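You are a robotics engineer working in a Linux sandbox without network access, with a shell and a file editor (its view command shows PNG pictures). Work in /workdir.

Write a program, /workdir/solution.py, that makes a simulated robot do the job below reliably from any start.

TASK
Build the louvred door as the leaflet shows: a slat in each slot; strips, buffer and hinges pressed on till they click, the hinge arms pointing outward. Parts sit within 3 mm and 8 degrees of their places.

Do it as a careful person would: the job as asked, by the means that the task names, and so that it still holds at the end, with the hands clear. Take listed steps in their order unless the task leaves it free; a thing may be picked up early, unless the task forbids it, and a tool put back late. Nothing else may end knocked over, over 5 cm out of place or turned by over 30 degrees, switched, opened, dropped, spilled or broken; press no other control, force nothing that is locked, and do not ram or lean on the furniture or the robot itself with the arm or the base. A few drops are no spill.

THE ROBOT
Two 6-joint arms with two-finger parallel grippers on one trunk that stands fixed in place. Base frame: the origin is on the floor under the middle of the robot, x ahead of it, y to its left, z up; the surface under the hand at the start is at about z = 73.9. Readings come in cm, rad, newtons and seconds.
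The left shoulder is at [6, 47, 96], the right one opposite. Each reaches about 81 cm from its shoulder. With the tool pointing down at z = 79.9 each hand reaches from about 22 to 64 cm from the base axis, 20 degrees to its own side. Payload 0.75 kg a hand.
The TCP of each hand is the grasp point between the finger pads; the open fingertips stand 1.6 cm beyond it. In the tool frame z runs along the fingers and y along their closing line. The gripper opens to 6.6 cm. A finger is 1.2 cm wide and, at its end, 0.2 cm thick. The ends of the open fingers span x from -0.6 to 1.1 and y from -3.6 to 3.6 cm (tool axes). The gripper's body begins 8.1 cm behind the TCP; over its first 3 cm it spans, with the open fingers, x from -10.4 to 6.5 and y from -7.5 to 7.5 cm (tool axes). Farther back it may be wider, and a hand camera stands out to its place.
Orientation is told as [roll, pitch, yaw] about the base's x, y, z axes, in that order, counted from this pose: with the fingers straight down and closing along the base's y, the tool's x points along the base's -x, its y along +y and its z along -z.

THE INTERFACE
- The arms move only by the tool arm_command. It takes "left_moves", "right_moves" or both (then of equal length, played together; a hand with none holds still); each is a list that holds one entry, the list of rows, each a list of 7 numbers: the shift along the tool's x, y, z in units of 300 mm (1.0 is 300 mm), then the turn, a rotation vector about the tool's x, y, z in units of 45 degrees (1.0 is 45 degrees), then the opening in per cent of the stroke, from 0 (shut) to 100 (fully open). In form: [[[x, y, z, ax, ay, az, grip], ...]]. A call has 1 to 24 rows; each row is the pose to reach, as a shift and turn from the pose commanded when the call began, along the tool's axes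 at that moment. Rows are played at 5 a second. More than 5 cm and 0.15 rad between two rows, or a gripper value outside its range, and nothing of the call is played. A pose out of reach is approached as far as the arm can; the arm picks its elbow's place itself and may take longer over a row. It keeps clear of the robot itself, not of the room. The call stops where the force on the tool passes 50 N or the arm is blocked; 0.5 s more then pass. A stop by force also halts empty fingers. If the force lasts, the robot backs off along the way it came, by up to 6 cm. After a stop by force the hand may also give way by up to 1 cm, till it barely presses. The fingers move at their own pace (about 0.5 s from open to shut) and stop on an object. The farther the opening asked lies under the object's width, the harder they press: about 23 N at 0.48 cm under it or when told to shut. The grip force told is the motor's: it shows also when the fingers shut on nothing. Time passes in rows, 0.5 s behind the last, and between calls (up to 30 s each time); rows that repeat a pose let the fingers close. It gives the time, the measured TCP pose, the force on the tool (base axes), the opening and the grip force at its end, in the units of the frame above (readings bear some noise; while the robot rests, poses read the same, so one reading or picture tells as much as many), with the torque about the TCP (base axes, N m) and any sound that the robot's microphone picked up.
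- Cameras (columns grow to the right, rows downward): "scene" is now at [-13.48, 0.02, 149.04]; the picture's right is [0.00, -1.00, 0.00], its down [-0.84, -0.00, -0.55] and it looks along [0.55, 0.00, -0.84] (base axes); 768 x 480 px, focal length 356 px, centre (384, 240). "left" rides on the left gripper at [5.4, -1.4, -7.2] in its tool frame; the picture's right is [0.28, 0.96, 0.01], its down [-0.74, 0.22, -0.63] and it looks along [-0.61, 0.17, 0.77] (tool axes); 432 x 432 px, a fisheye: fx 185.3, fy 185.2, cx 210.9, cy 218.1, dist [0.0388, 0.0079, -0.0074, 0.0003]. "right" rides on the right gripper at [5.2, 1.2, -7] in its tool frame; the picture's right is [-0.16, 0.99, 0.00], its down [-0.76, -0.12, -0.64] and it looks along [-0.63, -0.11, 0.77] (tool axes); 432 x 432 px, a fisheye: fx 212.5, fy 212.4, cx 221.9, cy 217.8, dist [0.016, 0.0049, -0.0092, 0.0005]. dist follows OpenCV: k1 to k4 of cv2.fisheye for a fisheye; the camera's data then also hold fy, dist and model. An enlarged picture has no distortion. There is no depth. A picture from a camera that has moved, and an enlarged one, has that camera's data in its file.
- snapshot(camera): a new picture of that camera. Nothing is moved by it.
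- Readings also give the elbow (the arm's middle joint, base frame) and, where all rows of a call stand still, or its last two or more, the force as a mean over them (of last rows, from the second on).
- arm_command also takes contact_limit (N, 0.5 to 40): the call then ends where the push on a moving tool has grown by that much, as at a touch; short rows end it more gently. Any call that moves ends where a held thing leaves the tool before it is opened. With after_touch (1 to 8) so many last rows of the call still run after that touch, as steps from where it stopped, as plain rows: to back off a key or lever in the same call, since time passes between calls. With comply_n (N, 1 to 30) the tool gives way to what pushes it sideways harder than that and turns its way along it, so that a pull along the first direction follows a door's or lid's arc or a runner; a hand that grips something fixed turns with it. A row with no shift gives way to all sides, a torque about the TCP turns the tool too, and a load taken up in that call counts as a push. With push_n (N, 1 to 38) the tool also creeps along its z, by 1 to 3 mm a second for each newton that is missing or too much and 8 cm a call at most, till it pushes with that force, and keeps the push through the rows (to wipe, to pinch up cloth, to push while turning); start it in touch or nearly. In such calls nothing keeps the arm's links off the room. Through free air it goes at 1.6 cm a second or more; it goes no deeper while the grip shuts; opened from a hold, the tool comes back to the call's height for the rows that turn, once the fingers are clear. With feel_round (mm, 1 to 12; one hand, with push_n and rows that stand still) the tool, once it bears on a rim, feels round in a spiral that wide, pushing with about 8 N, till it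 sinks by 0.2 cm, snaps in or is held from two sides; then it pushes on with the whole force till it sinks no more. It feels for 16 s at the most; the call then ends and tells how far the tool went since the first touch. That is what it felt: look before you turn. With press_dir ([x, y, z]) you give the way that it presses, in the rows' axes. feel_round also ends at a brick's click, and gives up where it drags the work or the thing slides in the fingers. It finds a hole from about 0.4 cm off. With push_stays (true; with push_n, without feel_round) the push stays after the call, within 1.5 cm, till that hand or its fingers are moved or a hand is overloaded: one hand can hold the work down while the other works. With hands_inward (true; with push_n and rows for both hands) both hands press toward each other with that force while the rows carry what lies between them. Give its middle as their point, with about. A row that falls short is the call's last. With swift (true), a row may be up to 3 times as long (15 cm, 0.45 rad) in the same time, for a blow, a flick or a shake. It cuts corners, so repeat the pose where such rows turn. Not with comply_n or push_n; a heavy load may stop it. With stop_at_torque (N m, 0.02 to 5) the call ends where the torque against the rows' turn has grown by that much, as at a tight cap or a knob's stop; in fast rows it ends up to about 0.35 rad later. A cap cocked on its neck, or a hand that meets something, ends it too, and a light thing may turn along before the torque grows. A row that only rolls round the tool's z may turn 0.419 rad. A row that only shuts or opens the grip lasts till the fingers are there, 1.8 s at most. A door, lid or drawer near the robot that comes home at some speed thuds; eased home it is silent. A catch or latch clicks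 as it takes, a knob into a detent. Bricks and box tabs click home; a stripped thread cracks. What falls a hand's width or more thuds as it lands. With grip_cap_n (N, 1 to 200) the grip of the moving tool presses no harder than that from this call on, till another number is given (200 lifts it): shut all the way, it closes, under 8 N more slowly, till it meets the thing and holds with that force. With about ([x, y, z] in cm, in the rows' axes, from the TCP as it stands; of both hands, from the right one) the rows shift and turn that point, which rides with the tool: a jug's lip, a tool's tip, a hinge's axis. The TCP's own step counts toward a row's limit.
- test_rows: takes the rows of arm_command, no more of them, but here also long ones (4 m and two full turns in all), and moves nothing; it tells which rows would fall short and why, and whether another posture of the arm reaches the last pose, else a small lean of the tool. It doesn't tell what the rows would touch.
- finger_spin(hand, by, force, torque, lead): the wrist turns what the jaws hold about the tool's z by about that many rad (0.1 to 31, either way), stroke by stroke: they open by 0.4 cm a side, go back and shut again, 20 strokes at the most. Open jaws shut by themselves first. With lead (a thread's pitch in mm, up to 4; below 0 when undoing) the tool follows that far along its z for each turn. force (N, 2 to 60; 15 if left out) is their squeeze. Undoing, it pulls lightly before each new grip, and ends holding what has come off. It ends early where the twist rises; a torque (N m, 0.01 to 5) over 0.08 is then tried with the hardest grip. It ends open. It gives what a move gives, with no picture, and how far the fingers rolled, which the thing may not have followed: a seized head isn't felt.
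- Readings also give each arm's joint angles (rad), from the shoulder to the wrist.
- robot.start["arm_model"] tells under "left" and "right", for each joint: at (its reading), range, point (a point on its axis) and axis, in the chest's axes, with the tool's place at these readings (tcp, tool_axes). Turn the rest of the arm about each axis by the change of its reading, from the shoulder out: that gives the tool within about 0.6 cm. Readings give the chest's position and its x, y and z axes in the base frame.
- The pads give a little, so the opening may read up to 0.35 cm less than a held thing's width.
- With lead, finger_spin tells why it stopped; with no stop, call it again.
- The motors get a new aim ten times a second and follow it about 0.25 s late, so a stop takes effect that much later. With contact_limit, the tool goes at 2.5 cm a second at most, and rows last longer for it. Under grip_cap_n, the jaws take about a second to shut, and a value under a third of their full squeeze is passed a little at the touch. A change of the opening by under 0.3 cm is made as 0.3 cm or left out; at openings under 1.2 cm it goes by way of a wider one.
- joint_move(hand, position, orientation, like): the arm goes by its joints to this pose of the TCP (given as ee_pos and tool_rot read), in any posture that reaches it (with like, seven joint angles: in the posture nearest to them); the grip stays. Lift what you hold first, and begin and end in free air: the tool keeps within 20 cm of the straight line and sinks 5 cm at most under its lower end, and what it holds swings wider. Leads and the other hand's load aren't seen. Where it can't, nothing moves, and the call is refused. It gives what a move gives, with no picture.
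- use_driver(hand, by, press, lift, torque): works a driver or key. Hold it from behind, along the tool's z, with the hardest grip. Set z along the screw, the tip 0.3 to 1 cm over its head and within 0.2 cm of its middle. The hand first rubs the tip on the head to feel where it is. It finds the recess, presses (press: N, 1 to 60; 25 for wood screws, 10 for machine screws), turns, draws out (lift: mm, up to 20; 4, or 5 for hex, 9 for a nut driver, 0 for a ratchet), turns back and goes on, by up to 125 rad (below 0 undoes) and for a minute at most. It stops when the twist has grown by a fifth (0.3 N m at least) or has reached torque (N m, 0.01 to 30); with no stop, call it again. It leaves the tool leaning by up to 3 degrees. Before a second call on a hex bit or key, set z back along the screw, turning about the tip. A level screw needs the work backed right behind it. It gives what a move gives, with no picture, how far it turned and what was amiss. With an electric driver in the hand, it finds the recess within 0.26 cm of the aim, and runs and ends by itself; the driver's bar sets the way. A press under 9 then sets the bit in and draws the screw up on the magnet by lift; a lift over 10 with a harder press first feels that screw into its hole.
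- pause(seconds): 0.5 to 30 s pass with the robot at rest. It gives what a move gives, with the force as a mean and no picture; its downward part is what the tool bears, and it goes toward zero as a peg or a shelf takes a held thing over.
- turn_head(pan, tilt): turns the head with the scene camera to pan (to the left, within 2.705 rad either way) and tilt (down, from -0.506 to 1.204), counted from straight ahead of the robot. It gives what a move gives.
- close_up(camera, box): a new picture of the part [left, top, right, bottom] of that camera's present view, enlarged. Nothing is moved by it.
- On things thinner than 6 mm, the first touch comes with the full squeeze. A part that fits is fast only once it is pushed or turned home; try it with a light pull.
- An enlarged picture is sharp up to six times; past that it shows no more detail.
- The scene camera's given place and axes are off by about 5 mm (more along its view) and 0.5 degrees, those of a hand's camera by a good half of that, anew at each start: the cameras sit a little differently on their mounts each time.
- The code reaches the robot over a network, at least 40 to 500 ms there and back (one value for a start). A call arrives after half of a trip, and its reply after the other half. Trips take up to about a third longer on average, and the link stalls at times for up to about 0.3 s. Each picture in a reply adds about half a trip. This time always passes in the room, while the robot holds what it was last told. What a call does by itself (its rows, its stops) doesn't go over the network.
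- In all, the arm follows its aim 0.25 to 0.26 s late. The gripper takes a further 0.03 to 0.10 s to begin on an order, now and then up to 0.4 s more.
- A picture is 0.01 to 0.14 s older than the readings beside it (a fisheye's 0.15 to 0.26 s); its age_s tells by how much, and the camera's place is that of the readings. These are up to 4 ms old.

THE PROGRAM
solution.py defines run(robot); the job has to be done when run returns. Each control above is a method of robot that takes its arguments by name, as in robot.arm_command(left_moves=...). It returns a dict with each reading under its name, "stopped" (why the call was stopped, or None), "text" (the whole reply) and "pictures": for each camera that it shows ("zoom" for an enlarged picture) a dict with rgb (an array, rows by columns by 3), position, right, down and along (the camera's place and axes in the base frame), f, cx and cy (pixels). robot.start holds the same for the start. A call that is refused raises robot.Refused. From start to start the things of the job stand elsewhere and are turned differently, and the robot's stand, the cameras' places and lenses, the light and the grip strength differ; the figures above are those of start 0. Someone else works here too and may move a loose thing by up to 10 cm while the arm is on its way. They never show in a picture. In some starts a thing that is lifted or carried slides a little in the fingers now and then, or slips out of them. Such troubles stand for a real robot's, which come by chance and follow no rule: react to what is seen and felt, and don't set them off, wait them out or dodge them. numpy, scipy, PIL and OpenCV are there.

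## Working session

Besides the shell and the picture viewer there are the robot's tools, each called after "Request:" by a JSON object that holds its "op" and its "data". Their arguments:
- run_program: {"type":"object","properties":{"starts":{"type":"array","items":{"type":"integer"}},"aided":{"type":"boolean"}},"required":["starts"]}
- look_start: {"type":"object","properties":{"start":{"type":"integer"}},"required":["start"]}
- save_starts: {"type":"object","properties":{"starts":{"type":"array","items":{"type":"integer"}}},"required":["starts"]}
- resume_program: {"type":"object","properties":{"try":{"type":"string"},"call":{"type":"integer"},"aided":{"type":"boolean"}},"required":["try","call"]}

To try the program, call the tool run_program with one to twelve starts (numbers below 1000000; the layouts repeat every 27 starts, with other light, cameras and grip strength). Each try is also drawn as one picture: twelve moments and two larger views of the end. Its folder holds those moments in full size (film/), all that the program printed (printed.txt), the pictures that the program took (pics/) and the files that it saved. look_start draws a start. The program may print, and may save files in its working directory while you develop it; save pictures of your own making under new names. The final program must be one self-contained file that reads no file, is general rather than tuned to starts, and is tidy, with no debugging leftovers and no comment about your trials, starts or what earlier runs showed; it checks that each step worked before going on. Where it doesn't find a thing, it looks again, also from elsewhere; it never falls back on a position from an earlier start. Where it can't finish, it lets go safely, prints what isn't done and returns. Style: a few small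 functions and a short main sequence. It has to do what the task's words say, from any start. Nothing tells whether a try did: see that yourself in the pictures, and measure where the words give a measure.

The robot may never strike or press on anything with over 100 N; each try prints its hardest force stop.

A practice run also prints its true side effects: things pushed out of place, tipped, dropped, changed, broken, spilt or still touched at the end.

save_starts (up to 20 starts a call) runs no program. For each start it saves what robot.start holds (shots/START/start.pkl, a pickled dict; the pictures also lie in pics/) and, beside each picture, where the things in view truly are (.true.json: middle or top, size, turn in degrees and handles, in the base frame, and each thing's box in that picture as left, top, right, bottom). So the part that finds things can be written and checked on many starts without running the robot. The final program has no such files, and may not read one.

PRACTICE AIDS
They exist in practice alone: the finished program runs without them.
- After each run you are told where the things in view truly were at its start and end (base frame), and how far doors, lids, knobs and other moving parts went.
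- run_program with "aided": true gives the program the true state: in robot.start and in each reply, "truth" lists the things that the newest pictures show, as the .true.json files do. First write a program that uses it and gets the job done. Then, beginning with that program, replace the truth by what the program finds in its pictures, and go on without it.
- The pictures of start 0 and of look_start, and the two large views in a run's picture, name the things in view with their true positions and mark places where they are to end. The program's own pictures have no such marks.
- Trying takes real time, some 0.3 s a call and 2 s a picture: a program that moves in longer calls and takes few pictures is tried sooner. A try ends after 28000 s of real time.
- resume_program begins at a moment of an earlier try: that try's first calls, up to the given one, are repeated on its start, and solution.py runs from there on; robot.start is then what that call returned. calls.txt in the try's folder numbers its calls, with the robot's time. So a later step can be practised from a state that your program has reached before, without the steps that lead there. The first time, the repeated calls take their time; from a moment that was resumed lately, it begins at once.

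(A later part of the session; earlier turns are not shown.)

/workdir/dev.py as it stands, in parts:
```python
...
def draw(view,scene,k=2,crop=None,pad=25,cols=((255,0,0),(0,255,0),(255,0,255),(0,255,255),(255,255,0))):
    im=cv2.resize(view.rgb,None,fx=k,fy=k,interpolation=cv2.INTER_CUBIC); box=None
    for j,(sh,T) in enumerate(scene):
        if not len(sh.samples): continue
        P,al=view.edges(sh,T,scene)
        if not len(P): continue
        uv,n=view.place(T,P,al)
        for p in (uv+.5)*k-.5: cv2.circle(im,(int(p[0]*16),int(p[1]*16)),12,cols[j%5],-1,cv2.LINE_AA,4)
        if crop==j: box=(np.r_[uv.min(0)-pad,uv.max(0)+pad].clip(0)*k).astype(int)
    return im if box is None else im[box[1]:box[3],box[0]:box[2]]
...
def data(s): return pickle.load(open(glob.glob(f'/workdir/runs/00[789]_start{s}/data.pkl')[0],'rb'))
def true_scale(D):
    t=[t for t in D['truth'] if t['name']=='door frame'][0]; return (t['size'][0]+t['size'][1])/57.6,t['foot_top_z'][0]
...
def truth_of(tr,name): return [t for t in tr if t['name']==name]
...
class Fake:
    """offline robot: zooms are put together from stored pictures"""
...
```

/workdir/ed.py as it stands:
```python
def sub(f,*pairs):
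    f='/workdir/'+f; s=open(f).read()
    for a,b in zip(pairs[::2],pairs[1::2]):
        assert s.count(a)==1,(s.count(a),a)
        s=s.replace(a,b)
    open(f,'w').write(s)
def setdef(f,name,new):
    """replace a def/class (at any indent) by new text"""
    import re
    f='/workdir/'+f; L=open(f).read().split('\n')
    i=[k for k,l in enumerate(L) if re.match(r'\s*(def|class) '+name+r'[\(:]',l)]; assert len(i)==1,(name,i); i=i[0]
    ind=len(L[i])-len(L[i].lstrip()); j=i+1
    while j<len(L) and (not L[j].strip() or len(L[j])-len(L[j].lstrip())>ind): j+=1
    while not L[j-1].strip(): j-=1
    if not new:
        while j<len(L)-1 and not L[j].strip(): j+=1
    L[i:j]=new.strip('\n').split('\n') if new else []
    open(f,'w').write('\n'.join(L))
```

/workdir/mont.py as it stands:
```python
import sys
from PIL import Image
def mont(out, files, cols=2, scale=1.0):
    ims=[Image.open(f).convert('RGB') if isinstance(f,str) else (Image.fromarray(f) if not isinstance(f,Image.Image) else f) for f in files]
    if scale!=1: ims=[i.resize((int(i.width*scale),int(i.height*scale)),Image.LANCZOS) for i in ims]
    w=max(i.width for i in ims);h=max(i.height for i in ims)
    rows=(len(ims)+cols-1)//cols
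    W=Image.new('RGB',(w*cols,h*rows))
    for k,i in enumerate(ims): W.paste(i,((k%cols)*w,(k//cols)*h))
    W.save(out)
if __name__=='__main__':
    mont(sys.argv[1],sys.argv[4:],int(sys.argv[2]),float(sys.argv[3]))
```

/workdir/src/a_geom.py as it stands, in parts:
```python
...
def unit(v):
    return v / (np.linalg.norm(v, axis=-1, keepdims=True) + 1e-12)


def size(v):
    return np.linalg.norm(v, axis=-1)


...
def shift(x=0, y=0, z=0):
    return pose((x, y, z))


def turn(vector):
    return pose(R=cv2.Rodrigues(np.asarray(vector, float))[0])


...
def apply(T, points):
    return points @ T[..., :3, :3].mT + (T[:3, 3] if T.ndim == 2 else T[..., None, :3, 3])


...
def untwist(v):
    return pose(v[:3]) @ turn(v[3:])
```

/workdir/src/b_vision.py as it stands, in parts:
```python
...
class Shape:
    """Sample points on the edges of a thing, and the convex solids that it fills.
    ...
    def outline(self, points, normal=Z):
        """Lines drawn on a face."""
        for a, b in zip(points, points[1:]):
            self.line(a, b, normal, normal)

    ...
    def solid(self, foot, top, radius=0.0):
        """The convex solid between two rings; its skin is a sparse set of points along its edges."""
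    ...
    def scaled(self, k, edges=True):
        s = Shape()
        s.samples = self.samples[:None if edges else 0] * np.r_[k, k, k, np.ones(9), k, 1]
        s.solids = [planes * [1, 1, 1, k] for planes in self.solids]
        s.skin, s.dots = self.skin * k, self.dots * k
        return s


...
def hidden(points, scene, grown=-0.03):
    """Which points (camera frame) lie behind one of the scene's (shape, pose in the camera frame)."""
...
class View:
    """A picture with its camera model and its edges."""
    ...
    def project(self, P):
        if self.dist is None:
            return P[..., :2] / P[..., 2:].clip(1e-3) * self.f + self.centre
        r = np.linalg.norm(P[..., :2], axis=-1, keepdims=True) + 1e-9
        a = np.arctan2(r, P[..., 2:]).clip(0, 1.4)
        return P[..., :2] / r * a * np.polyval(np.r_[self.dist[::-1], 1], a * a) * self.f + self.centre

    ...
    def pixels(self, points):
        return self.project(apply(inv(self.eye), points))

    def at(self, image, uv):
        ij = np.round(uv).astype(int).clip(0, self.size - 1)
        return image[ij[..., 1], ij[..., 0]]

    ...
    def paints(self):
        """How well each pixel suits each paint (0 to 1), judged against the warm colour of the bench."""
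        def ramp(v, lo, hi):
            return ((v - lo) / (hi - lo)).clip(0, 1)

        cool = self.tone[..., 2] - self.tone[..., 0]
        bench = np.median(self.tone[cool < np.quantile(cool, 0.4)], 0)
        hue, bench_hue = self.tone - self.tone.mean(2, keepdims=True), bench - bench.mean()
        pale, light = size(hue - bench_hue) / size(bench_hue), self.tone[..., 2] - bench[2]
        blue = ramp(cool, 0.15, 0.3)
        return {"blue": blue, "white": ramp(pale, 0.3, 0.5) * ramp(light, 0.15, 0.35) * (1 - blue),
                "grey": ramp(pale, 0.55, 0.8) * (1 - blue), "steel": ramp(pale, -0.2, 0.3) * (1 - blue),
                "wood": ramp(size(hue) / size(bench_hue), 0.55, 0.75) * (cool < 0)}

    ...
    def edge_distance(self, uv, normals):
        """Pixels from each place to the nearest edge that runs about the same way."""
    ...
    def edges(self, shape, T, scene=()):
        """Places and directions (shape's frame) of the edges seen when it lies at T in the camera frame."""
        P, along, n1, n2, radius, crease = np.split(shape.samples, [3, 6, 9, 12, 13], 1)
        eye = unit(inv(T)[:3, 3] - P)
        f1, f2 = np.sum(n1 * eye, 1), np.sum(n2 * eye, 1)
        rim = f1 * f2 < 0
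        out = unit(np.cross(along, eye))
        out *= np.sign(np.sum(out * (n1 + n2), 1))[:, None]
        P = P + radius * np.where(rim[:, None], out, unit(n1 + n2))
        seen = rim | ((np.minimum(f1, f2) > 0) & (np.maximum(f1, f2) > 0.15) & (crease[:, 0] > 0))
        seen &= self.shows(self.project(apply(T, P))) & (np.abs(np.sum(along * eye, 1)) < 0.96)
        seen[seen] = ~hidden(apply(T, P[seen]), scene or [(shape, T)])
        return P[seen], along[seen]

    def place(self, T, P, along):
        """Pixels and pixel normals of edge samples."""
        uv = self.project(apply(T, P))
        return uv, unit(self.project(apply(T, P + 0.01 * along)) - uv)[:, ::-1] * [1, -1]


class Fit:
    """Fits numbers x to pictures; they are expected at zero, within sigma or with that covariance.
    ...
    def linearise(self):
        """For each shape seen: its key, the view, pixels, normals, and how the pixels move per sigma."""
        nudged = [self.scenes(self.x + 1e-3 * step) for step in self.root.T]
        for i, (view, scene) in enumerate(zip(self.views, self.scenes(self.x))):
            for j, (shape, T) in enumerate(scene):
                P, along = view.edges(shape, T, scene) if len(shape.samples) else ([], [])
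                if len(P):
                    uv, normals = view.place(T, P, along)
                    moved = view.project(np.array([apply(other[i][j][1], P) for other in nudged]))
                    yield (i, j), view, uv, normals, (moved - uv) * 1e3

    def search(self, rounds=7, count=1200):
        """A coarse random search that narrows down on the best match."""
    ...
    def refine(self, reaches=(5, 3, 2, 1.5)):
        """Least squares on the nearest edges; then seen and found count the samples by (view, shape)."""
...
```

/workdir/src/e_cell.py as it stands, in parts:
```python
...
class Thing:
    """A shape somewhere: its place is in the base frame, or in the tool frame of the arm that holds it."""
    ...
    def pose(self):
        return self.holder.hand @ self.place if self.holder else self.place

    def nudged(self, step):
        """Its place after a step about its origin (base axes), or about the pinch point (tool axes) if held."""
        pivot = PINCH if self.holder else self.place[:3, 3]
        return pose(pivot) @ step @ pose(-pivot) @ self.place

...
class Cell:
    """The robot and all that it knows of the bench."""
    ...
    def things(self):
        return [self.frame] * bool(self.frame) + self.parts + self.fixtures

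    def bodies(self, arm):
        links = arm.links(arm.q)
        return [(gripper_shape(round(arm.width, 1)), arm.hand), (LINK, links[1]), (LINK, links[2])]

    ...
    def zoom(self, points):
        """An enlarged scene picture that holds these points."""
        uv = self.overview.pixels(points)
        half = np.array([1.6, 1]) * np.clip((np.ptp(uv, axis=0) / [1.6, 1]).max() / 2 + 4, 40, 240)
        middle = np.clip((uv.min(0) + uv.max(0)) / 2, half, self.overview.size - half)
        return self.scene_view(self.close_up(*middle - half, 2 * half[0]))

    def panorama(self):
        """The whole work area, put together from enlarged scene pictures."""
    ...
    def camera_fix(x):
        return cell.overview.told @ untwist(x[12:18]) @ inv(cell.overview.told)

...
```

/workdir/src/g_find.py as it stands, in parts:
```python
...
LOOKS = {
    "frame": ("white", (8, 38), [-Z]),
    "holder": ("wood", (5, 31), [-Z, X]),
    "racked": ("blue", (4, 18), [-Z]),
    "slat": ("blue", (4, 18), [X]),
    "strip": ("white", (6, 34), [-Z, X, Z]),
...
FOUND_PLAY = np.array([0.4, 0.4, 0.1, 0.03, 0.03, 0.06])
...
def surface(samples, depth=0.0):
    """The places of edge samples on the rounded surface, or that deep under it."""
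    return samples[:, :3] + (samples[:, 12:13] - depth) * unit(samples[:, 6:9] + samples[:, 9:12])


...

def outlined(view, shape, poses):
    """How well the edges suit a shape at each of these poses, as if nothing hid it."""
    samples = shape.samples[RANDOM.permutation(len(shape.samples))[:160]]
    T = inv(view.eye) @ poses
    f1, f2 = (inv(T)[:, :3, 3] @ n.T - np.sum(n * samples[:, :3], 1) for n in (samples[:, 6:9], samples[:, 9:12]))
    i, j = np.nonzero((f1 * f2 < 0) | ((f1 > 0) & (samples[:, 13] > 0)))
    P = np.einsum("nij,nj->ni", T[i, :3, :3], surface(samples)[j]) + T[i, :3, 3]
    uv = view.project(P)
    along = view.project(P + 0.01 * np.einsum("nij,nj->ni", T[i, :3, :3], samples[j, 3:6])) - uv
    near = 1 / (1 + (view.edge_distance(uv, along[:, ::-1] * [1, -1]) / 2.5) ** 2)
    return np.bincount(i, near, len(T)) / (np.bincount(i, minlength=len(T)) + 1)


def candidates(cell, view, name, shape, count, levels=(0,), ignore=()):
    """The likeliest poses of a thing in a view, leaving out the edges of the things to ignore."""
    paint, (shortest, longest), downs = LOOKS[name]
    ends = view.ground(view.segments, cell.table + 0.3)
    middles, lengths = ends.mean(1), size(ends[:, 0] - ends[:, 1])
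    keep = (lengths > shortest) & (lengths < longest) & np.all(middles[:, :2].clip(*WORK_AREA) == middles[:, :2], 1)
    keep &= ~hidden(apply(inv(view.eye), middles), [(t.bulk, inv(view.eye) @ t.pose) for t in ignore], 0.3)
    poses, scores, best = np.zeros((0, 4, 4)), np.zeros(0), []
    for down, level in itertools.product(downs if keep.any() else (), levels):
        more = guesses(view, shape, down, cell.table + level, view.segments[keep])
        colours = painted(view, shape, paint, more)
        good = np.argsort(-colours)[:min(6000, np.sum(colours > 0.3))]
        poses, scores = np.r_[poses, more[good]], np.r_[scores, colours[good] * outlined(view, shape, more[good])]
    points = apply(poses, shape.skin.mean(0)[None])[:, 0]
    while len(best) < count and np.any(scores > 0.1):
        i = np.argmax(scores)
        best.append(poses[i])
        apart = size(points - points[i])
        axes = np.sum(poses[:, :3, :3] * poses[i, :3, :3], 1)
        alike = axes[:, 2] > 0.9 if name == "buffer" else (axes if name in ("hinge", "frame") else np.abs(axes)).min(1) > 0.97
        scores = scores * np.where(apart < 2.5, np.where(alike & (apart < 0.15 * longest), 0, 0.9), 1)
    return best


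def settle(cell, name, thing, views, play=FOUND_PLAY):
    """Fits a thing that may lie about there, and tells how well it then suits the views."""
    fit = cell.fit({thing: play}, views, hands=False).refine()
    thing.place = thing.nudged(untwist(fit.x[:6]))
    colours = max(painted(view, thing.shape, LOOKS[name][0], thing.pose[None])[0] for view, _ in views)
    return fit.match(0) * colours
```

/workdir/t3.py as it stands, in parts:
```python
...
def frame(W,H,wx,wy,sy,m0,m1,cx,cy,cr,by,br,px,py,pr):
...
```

```bash
cd /workdir && python - <<'E'
from ed import *
setdef('src/g_find.py','painted','''
def painted(view, shape, paint, poses, scene=()):
    """How well the colours suit a shape at each of these poses, where the scene does not hide it."""
    rims = shape.samples[size(shape.samples[:, 6:9] - shape.samples[:, 9:12]) > 0.1]
    rims = rims[rims[:, 2] > rims[:, 2].max() - (0.05 if paint == "lit blue" else 99)]
    T = inv(view.eye) @ poses
    spots = apply(T, surface(rims[np.linspace(0, len(rims) - 1, 24).astype(int)], 0.25))
    seen = ~hidden(spots.reshape(-1, 3), scene).reshape(spots.shape[:2]) + 1e-6
    share = np.average(view.at(view.paints[paint], view.project(spots)), 1, seen)
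    if not len(shape.dots):
        return share
    tone = np.average(view.at(view.tone, view.project(spots)).mean(2), 1, seen)
    darker = tone[:, None] - view.at(view.tone, view.project(apply(T, shape.dots))).mean(2)
    facing = (4 * -np.sum(T[:, :3, 2] * unit(T[:, :3, 3]), 1) + 4 * (paint == "grey")).clip(0, 1)
    return share * (0.9 + facing * (0.5 * (darker / 0.2).clip(0, 1).mean(1) - 0.4))
''')
setdef('src/g_find.py','outlined','''
def edged(view, paint, uv, normals, rim, tolerance):
    """How well the picture bears out each edge sample; beyond an outline, the paint should end."""
    beyond = rim * view.at(view.paints[paint], uv + 4 * normals)
    return (1 - (0.2 if paint in ("steel", "wood") else 0.6) * beyond) / (1 + (view.edge_distance(uv, normals) / tolerance) ** 2)


def outlined(view, shape, paint, poses):
    """How well the edges suit a shape at each of these poses, as if nothing hid them."""
    samples = shape.samples[RANDOM.permutation(len(shape.samples))[:160]]
    T = inv(view.eye) @ poses
    f1, f2 = (inv(T)[:, :3, 3] @ n.T - np.sum(n * samples[:, :3], 1) for n in (samples[:, 6:9], samples[:, 9:12]))
    i, j = np.nonzero((f1 * f2 < 0) | ((f1 > 0) & (samples[:, 13] > 0)))
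    uv, ahead, inside = (view.project(np.einsum("nij,nj->ni", T[i, :3, :3], P[j]) + T[i, :3, 3])
                         for P in (surface(samples), surface(samples) + 0.01 * samples[:, 3:6], surface(samples, 0.1)))
    normals = unit(ahead - uv)[:, ::-1] * [1, -1]
    normals[np.sum(normals * (inside - uv), 1) > 0] *= -1
    borne = edged(view, paint, uv, normals, f1[i, j] * f2[i, j] < 0, 2.5)
    return np.bincount(i, borne, len(T)) / (np.bincount(i, minlength=len(T)) + 1)


def likeness(cell, view, name, thing):
    """How well a thing suits a view where it is taken to be (0 to 1); what is hidden counts a little against it."""
    paint, back = LOOKS[name][0], inv(view.eye)
    scene = [(t.bulk, back @ t.pose) for t in cell.things() if t is not thing]
    scene += [(shape, back @ T) for arm in cell.arms for shape, T in cell.bodies(arm)]
    T = back @ thing.pose
    P, along, rim = view.edges(thing.shape, T)
    seen = ~hidden(apply(T, P), scene)
    borne = edged(view, paint, *view.place(T, P[seen], along[seen]), rim[seen], 2.0).sum() / (0.8 * seen.sum() + 0.2 * len(P) + 3)
    return borne * painted(view, thing.shape, paint, thing.pose[None], scene)[0]
''')
setdef('src/g_find.py','settle','''
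def settle(cell, name, thing, views, play=FOUND_PLAY):
    """Fits a thing that may lie about there, and tells how well it then suits the views."""
    thing.place = thing.nudged(untwist(cell.fit({thing: play}, views, hands=False).refine().x))
    return np.mean([likeness(cell, view, name, thing) for view, _ in views])


def backdrop(cell):
    """The leaflets and the wall, as blocks that begin where the bench is last seen."""
    view, blocks = cell.overview, []
    ways = np.array([turn(Z * a)[:3, 0] for a in np.arange(-48, 48.1, 0.5) * DEG])
    grid = np.r_[view.eye[:2, 3], cell.table] + ways[:, None] * np.arange(125, 50, -0.5)[:, None]
    known = hidden(apply(inv(view.eye), grid.reshape(-1, 3)), [(t.bulk, inv(view.eye) @ t.pose) for t in cell.things()], 0.3)
    bench = (view.at(view.paints["wood"], view.pixels(grid)) > 0.5) | known.reshape(grid.shape[:2])
    bench[:, -8:] = True
    labels = ndimage.label(ndimage.binary_opening(bench, np.ones((3, 3))))[0]
    feet = ndimage.median_filter(np.argmax(labels == labels[0, -1], 1), 11)
    rim = cv2.approxPolyDP(grid[np.arange(len(grid)), feet, :2].astype(np.float32), 1.5, False)[:, 0]
    rim = np.c_[rim, np.full(len(rim), cell.table)]
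    for a, b in zip(rim, rim[1:]):
        away = np.cross(unit(b - a), Z)
        if away @ unit((a + b) / 2 - np.r_[view.eye[:2, 3], cell.table]) > 0.6:
            foot = np.array([a, b, b + 20 * away, a + 20 * away])
            blocks.append(Thing(Shape(1), pose()))
            blocks[-1].bulk.solid(foot, foot + 30 * Z + 7 * away)
    return blocks
''')
sub('src/g_find.py','outlined(view, shape, more[good])','outlined(view, shape, paint, more[good])')
sub('src/b_vision.py','''        out = unit(np.cross(along, eye))
        out *= np.sign(np.sum(out * (n1 + n2), 1))[:, None]
        P = P + radius * np.where(rim[:, None], out, unit(n1 + n2))
''','''        along = np.where(np.sum(np.cross(eye, along) * (n1 + n2), 1, keepdims=True) < 0, -along, along)
        P = P + radius * unit(np.where(rim[:, None], np.cross(eye, along), n1 + n2))
''','return P[seen], along[seen]','return P[seen], along[seen], rim[seen]',
'"""Places and directions (shape\'s frame) of the edges seen when it lies at T in the camera frame."""','"""The edges seen of a shape at T in the camera frame: places, directions, and which are outline."""',
'P, along = view.edges(shape, T, scene) if len(shape.samples) else ([], [])','P, along, _ = view.edges(shape, T, scene) if len(shape.samples) else ([], [], [])')
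sub('dev.py','P,al=view','P,al,_=view')
E
cat >> dev.py <<'E'
TN=dict(frame='door frame',racked='louvre slat',slat='louvre slat',strip='cover strip',hinge='door hinge',buffer='door buffer',holder='hinge holder')
def fake_cell(s):
    D=data(s); cell=Cell(Fake(D)); cell.truth=D['truth']
    for a in cell.arms: a.read=a.ik(shift(24,54*a.side,110)@TOOL_DOWN)
    o=cell.overview=View(D['scene']); k,z=cell.scale,cell.table=true_scale(D); t=truth_of(D['truth'],'door frame')[0]
    F=shift(*t['centre'][:2],z+3.4*k)@turn(Z*t['yaw']*DEG); cell.frame=Thing(FRAME.scaled(k),F); v=cell.zoom(apply(F,FRAME.skin*1.2))
    fix=lambda x:o.told@untwist(x)@inv(o.told)
    f=Fit([v],lambda x:[[(cell.frame.shape,inv(fix(x)@v.told)@F)]],SCENE_CAMERA_ERROR).search().refine()
    cell.camera_fix=fix(f.x); o.eye=cell.camera_fix@o.told
    return cell
E
cat > t13.py <<'E'
from dev import *
ims=[]
for s in map(int,sys.argv[1:]):
    cell=fake_cell(s); k=cell.scale; v=cell.panorama()
    for name,sh,n,c in (('racked',SLAT,8,14),('strip',STRIP,2,6),('hinge',HINGE,2,16),('buffer',BUFFER,1,10),('holder',HOLDER,1,4)):
        if name=='hinge':
            B=backdrop(cell); cell.fixtures+=B; im=cell.overview.rgb.copy()
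            for b in B:
                for p in cell.overview.pixels(b.bulk.skin): cv2.circle(im,tuple(p.round().astype(int).tolist()),2,(255,0,0),-1)
            ims.append(im[20:300,100:668])
        t0=time.time(); sh=sh.scaled(k)
        C=[Thing(sh,T) for T in candidates(cell,v,name,sh,c,[.8*(name=='racked')],ignore=cell.things())]; t1=time.time()
        q=[settle(cell,name,t,[(v,None)]) for t in C]
        tr=np.array([t['centre'] for t in truth_of(cell.truth,TN[name])]+[[0,0,0]])
        mid=(sh.skin.min(0)+sh.skin.max(0))/2
        ok=[size(tr-apply(t.pose,mid)) for t in C]
        print(' ',name,'%.1f'%(time.time()-t0),' '.join('%d%s'%(100*a,'abcdefghi'[d.argmin()] if d.min()<1. else '') for a,d in zip(q,ok)))
        cell.parts+=list({ok[i].argmin():C[i] for i in np.argsort(q) if ok[i].min()<1.}.values())
mont(f'v/b{sys.argv[1]}.png',ims,4,.7)
E
cat > t13.sh <<'E'
python t13.py 0 1 2 3 4 5 6 7 > o1 & python t13.py 8 9 10 11 12 13 14 > o2; wait; for n in $*; do cat o1 o2 | grep $n | nl -v0 -w2 -s' '; done
E
sh t13.sh racked strip hinge buffer holder; python mont.py v/a.png 1 1 v/b0.png v/b8.png
```

```text
 0   racked 1.4 83h 55g 52d 54e 53c 53f 49b 47 48 44a 39 33 33 33
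 1   racked 1.3 70h 54f 52b 52g 53d 53c 51a 52e 47 40 35 34 31 31
 2   racked 1.1 90f 92e 89d 70g 71c 69 70 66 66 65 69 55h 54b 53
 3   racked 1.2 93e 87c 93d 81f 74b 80g 71 70 62 65 53a 64 66 59
 4   racked 1.3 82d 79e 84c 77 69f 65 60 60 62 80 55 51g 81 55
 5   racked 1.1 54h 50g 52a 48b 50c 49f 49d 48e 34 33 28 29 28 29
 6   racked 1.1 79h 62g 56 60 52c 52b 53e 54d 50f 51a 38 45 40 40
 7   racked 1.0 55h 54b 53c 50a 50g 50e 50d 50f 38 35 33 31 27 30
 8   racked 1.3 89h 74g 60f 64 63 52 55e 47 53d 52c 47b 48a 47 42
 9   racked 1.3 76h 51g 52e 51d 51b 51f 51c 46 42a 34 32 32 31 31
10   racked 1.2 52h 49b 48d 46e 45f 47c 43g 43a 35 33 32 28 28 28
11   racked 1.4 59h 41a 45f 45e 44g 37 39b 38 37d 27 41c 25 27 20
12   racked 1.1 46h 44b 43g 40d 42c 42e 41f 42a 28 29 28 26 28 30
13   racked 1.1 84h 67g 63 60 50f 54 47e 46d 46 45c 42b 42a 44 47
14   racked 1.2 53d 53c 51a 51e 53b 51f 50g 44h 31 33 33 33 33 33
 0   strip 1.4 81a 89b 59 54 50 56
 1   strip 1.4 90a 70 69 79b 58 59
 2   strip 1.5 86a 78b 55 53 49 43
 3   strip 1.4 88b 87a 67 68 79 79
 4   strip 1.4 89b 87a 62 63 62 58
 5   strip 1.2 82a 77b 57 61 49 54
 6   strip 1.3 77a 71b 40 36 50 47a
 7   strip 1.1 86a 87b 58 67 52 53
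 8   strip 1.4 86b 92a 57 59 52 63a
 9   strip 1.1 77a 76b 47 40 39 40
10   strip 1.3 79a 74b 48 41 39 45
11   strip 1.4 89a 86b 60 64 63 57
12   strip 0.8 92a 78b 66 62a 53 44
13   strip 1.5 90b 91a 51 56 55 57
14   strip 1.2 88b 91a 71 70 68 67
 0   hinge 3.9 79a 76b 62a 70a 38 39 37 32 35 40 15 33 39 38 36 37
 1   hinge 3.9 73a 74b 34 73b 42 31 41 26 31 39 35 30 38a 43 30 29
 2   hinge 3.9 77a 67b 45 40 44 44 38 28 44 34 35 44 30 38 32 36
 3   hinge 4.2 79b 71a 44 44 46 44 38 42 39 36 46 44 44 44 44 36
 4   hinge 3.9 75a 66b 49 51 49 42 48 39 9 31 42 36 30 49 27 44
 5   hinge 3.5 71a 68b 39 36 35 30 34 32 27 34 22 31 25 37 35 29
 6   hinge 3.9 80b 67a 28 27 31 27 45 33 36 34 40 30 20 48a 33 35
 7   hinge 3.0 69b 67a 40 30 37 36 30 24 30 41 31 42 31 44 37 26
 8   hinge 3.8 77a 63b 39 42 37 34 37 40 37 38 38 17 36 31 19 35
 9   hinge 4.0 64b 59a 36 48a 43 44 31 23 31 26 23 22 19 37 19 33
10   hinge 4.0 65a 66b 46 38a 44 16 44 37 15 37 28 25 26 27 33 33
11   hinge 3.3 81b 78a 20 24 30b 29 23b 24 15 21 25 28 32a 22 36 29
12   hinge 4.0 63b 74a 37 39 28 41 39a 36 38 29 29 40 34 40 29 37
13   hinge 4.6 83b 68a 32 53 42 28 41 41 36 32 31 41 31 49 40 36
14   hinge 3.7 78a 79b 45 38 44 43 40 41 43 41 40 37 28 35 41 37
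 0   buffer 0.3 85a 47a 25 33 20 29 26 27a 18 23
 1   buffer 0.4 76a 34 76a 30 33 21 18 27 13 15
 2   buffer 0.4 41a 47a 28 29 15 18 23a 18 23 16
 3   buffer 0.4 72a 40a 26 15 19 20 62a 18 15 17
 4   buffer 0.4 66a 46a 27 28a 27 13 22a 27 21 25
 5   buffer 0.3 58a 32a 23 16 36a 23 28 14 32 22
 6   buffer 0.4 81a 26 29a 28 26 23 23 29 21a 22
 7   buffer 0.3 71a 33 18 25 30 23 25 33a 26 21
 8   buffer 0.4 75a 75a 45a 26 26 25 13 15 10 17
 9   buffer 0.4 73a 59a 18 21 22 23 35a 20 23 19
10   buffer 0.3 31a 21 4 13 6 9 3 25a 14 1
11   buffer 0.3 76a 35a 19 24 5 13 20 17 18 20
12   buffer 0.3 61a 58a 39a 22a 0 0 1 0 0 1
13   buffer 0.4 72a 44a 71a 35 27 27 37 21 25 0
14   buffer 0.3 75a 26 31 30 29 29 27 17 10 33
 0   holder 0.9 78 56 57 53
 1   holder 0.8 79 59 55 56
 2   holder 0.9 80 65 57 57
 3   holder 0.9 54 50 48 60
 4   holder 0.9 77 59 55 54
 5   holder 0.7 80 57 55 54
 6   holder 0.8 79 66 58 59
 7   holder 0.8 72 50 54 51
 8   holder 1.0 50 60 48 48
 9   holder 0.9 79 64 57 55
10   holder 1.0 78 60 56 59
11   holder 0.9 79 57 52 54
12   holder 0.9 78 65 55 59
13   holder 0.9 82 65 61 58
14   holder 0.9 79a 60 55 60
```

```bash
cd /workdir && python - <<'E'
from ed import *
sub('src/b_vision.py','''        return {"blue": blue, "white"''','''        shade = cv2.dilate(self.tone[..., 2] * (blue > 0.5), np.ones((21, 21))) - self.tone[..., 2]
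        warm = size(hue) / size(bench_hue) * (cool < 0)
        return {"blue": blue, "lit blue": blue * ramp(shade, 0.35, 0.15), "white"''',
'"wood": ramp(size(hue) / size(bench_hue), 0.55, 0.75) * (cool < 0)}','"wood": ramp(warm, 0.3, 0.5), "bench": warm > 0.65}')
sub('src/g_find.py','"racked": ("blue"','"racked": ("lit blue"','(view.at(view.paints["wood"], view.pixels(grid)) > 0.5)','view.at(view.paints["bench"], view.pixels(grid))')
E
sh t13.sh racked holder; python mont.py v/a.png 1 1 v/b0.png v/b8.png
```

```text
 0   racked 1.3 89g 90h 86d 85c 86e 85f 81b 71a 56 56 51 56 53 51
 1   racked 1.1 88h 82g 86f 83b 85d 85c 82a 84e 54 52 55 53 53 53
 2   racked 1.1 90f 91d 90b 91c 92e 89h 88g 85a 71 65 70 63 65 67
 3   racked 1.0 93e 87c 93d 90h 84f 88a 88b 85g 67 63 68 68 66 67
 4   racked 1.2 88d 91c 90f 84e 86g 83h 84b 66 65 59 60 62 59 58
 5   racked 0.9 87a 84g 89h 84c 84b 83d 85f 83e 58 67 55 53 55 52
 6   racked 1.0 90h 87g 84c 85b 85e 87d 84f 82a 60 63 61 58 56 56
 7   racked 0.9 85c 86h 86g 83e 85f 83b 83d 81a 56 54 56 53 50 53
 8   racked 1.2 86d 88e 88f 92h 83c 86g 78b 82a 71 58 64 66 58 53
 9   racked 1.1 85g 85b 85d 84e 84f 83c 83h 72a 54 53 54 53 52 53
10   racked 1.2 85b 84e 84g 86d 85f 84c 83h 72a 55 52 51 51 51 50
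11   racked 1.0 89h 86e 87f 87g 72c 72b 72a 70d 55 53 53 52 54 51
12   racked 1.1 87h 82g 78e 77d 78b 76f 76c 74a 49 50 54 53 51 43
13   racked 1.0 89h 88f 85d 83b 84e 84c 89g 83a 59 56 62 65 62 57
14   racked 1.1 88d 88e 87c 88f 86b 85g 84a 83h 56 56 55 56 56 56
 0   holder 0.8 78 57 57 53
 1   holder 0.7 78 59 60 56
 2   holder 0.8 80 61 64 61
 3   holder 0.8 54 49 52 42
 4   holder 0.9 77 59 55 54
 5   holder 0.8 80 57 55 54
 6   holder 0.8 79 67 58 58
 7   holder 0.7 74 51 54 49
 8   holder 1.1 79a 53 55 63
 9   holder 1.0 79 64 57 55
10   holder 0.8 77 60 59 59
11   holder 0.8 78 57 52 54
12   holder 0.8 78 65 59 56
13   holder 0.8 82 65 61 58
14   holder 0.8 79a 60 55 60
```

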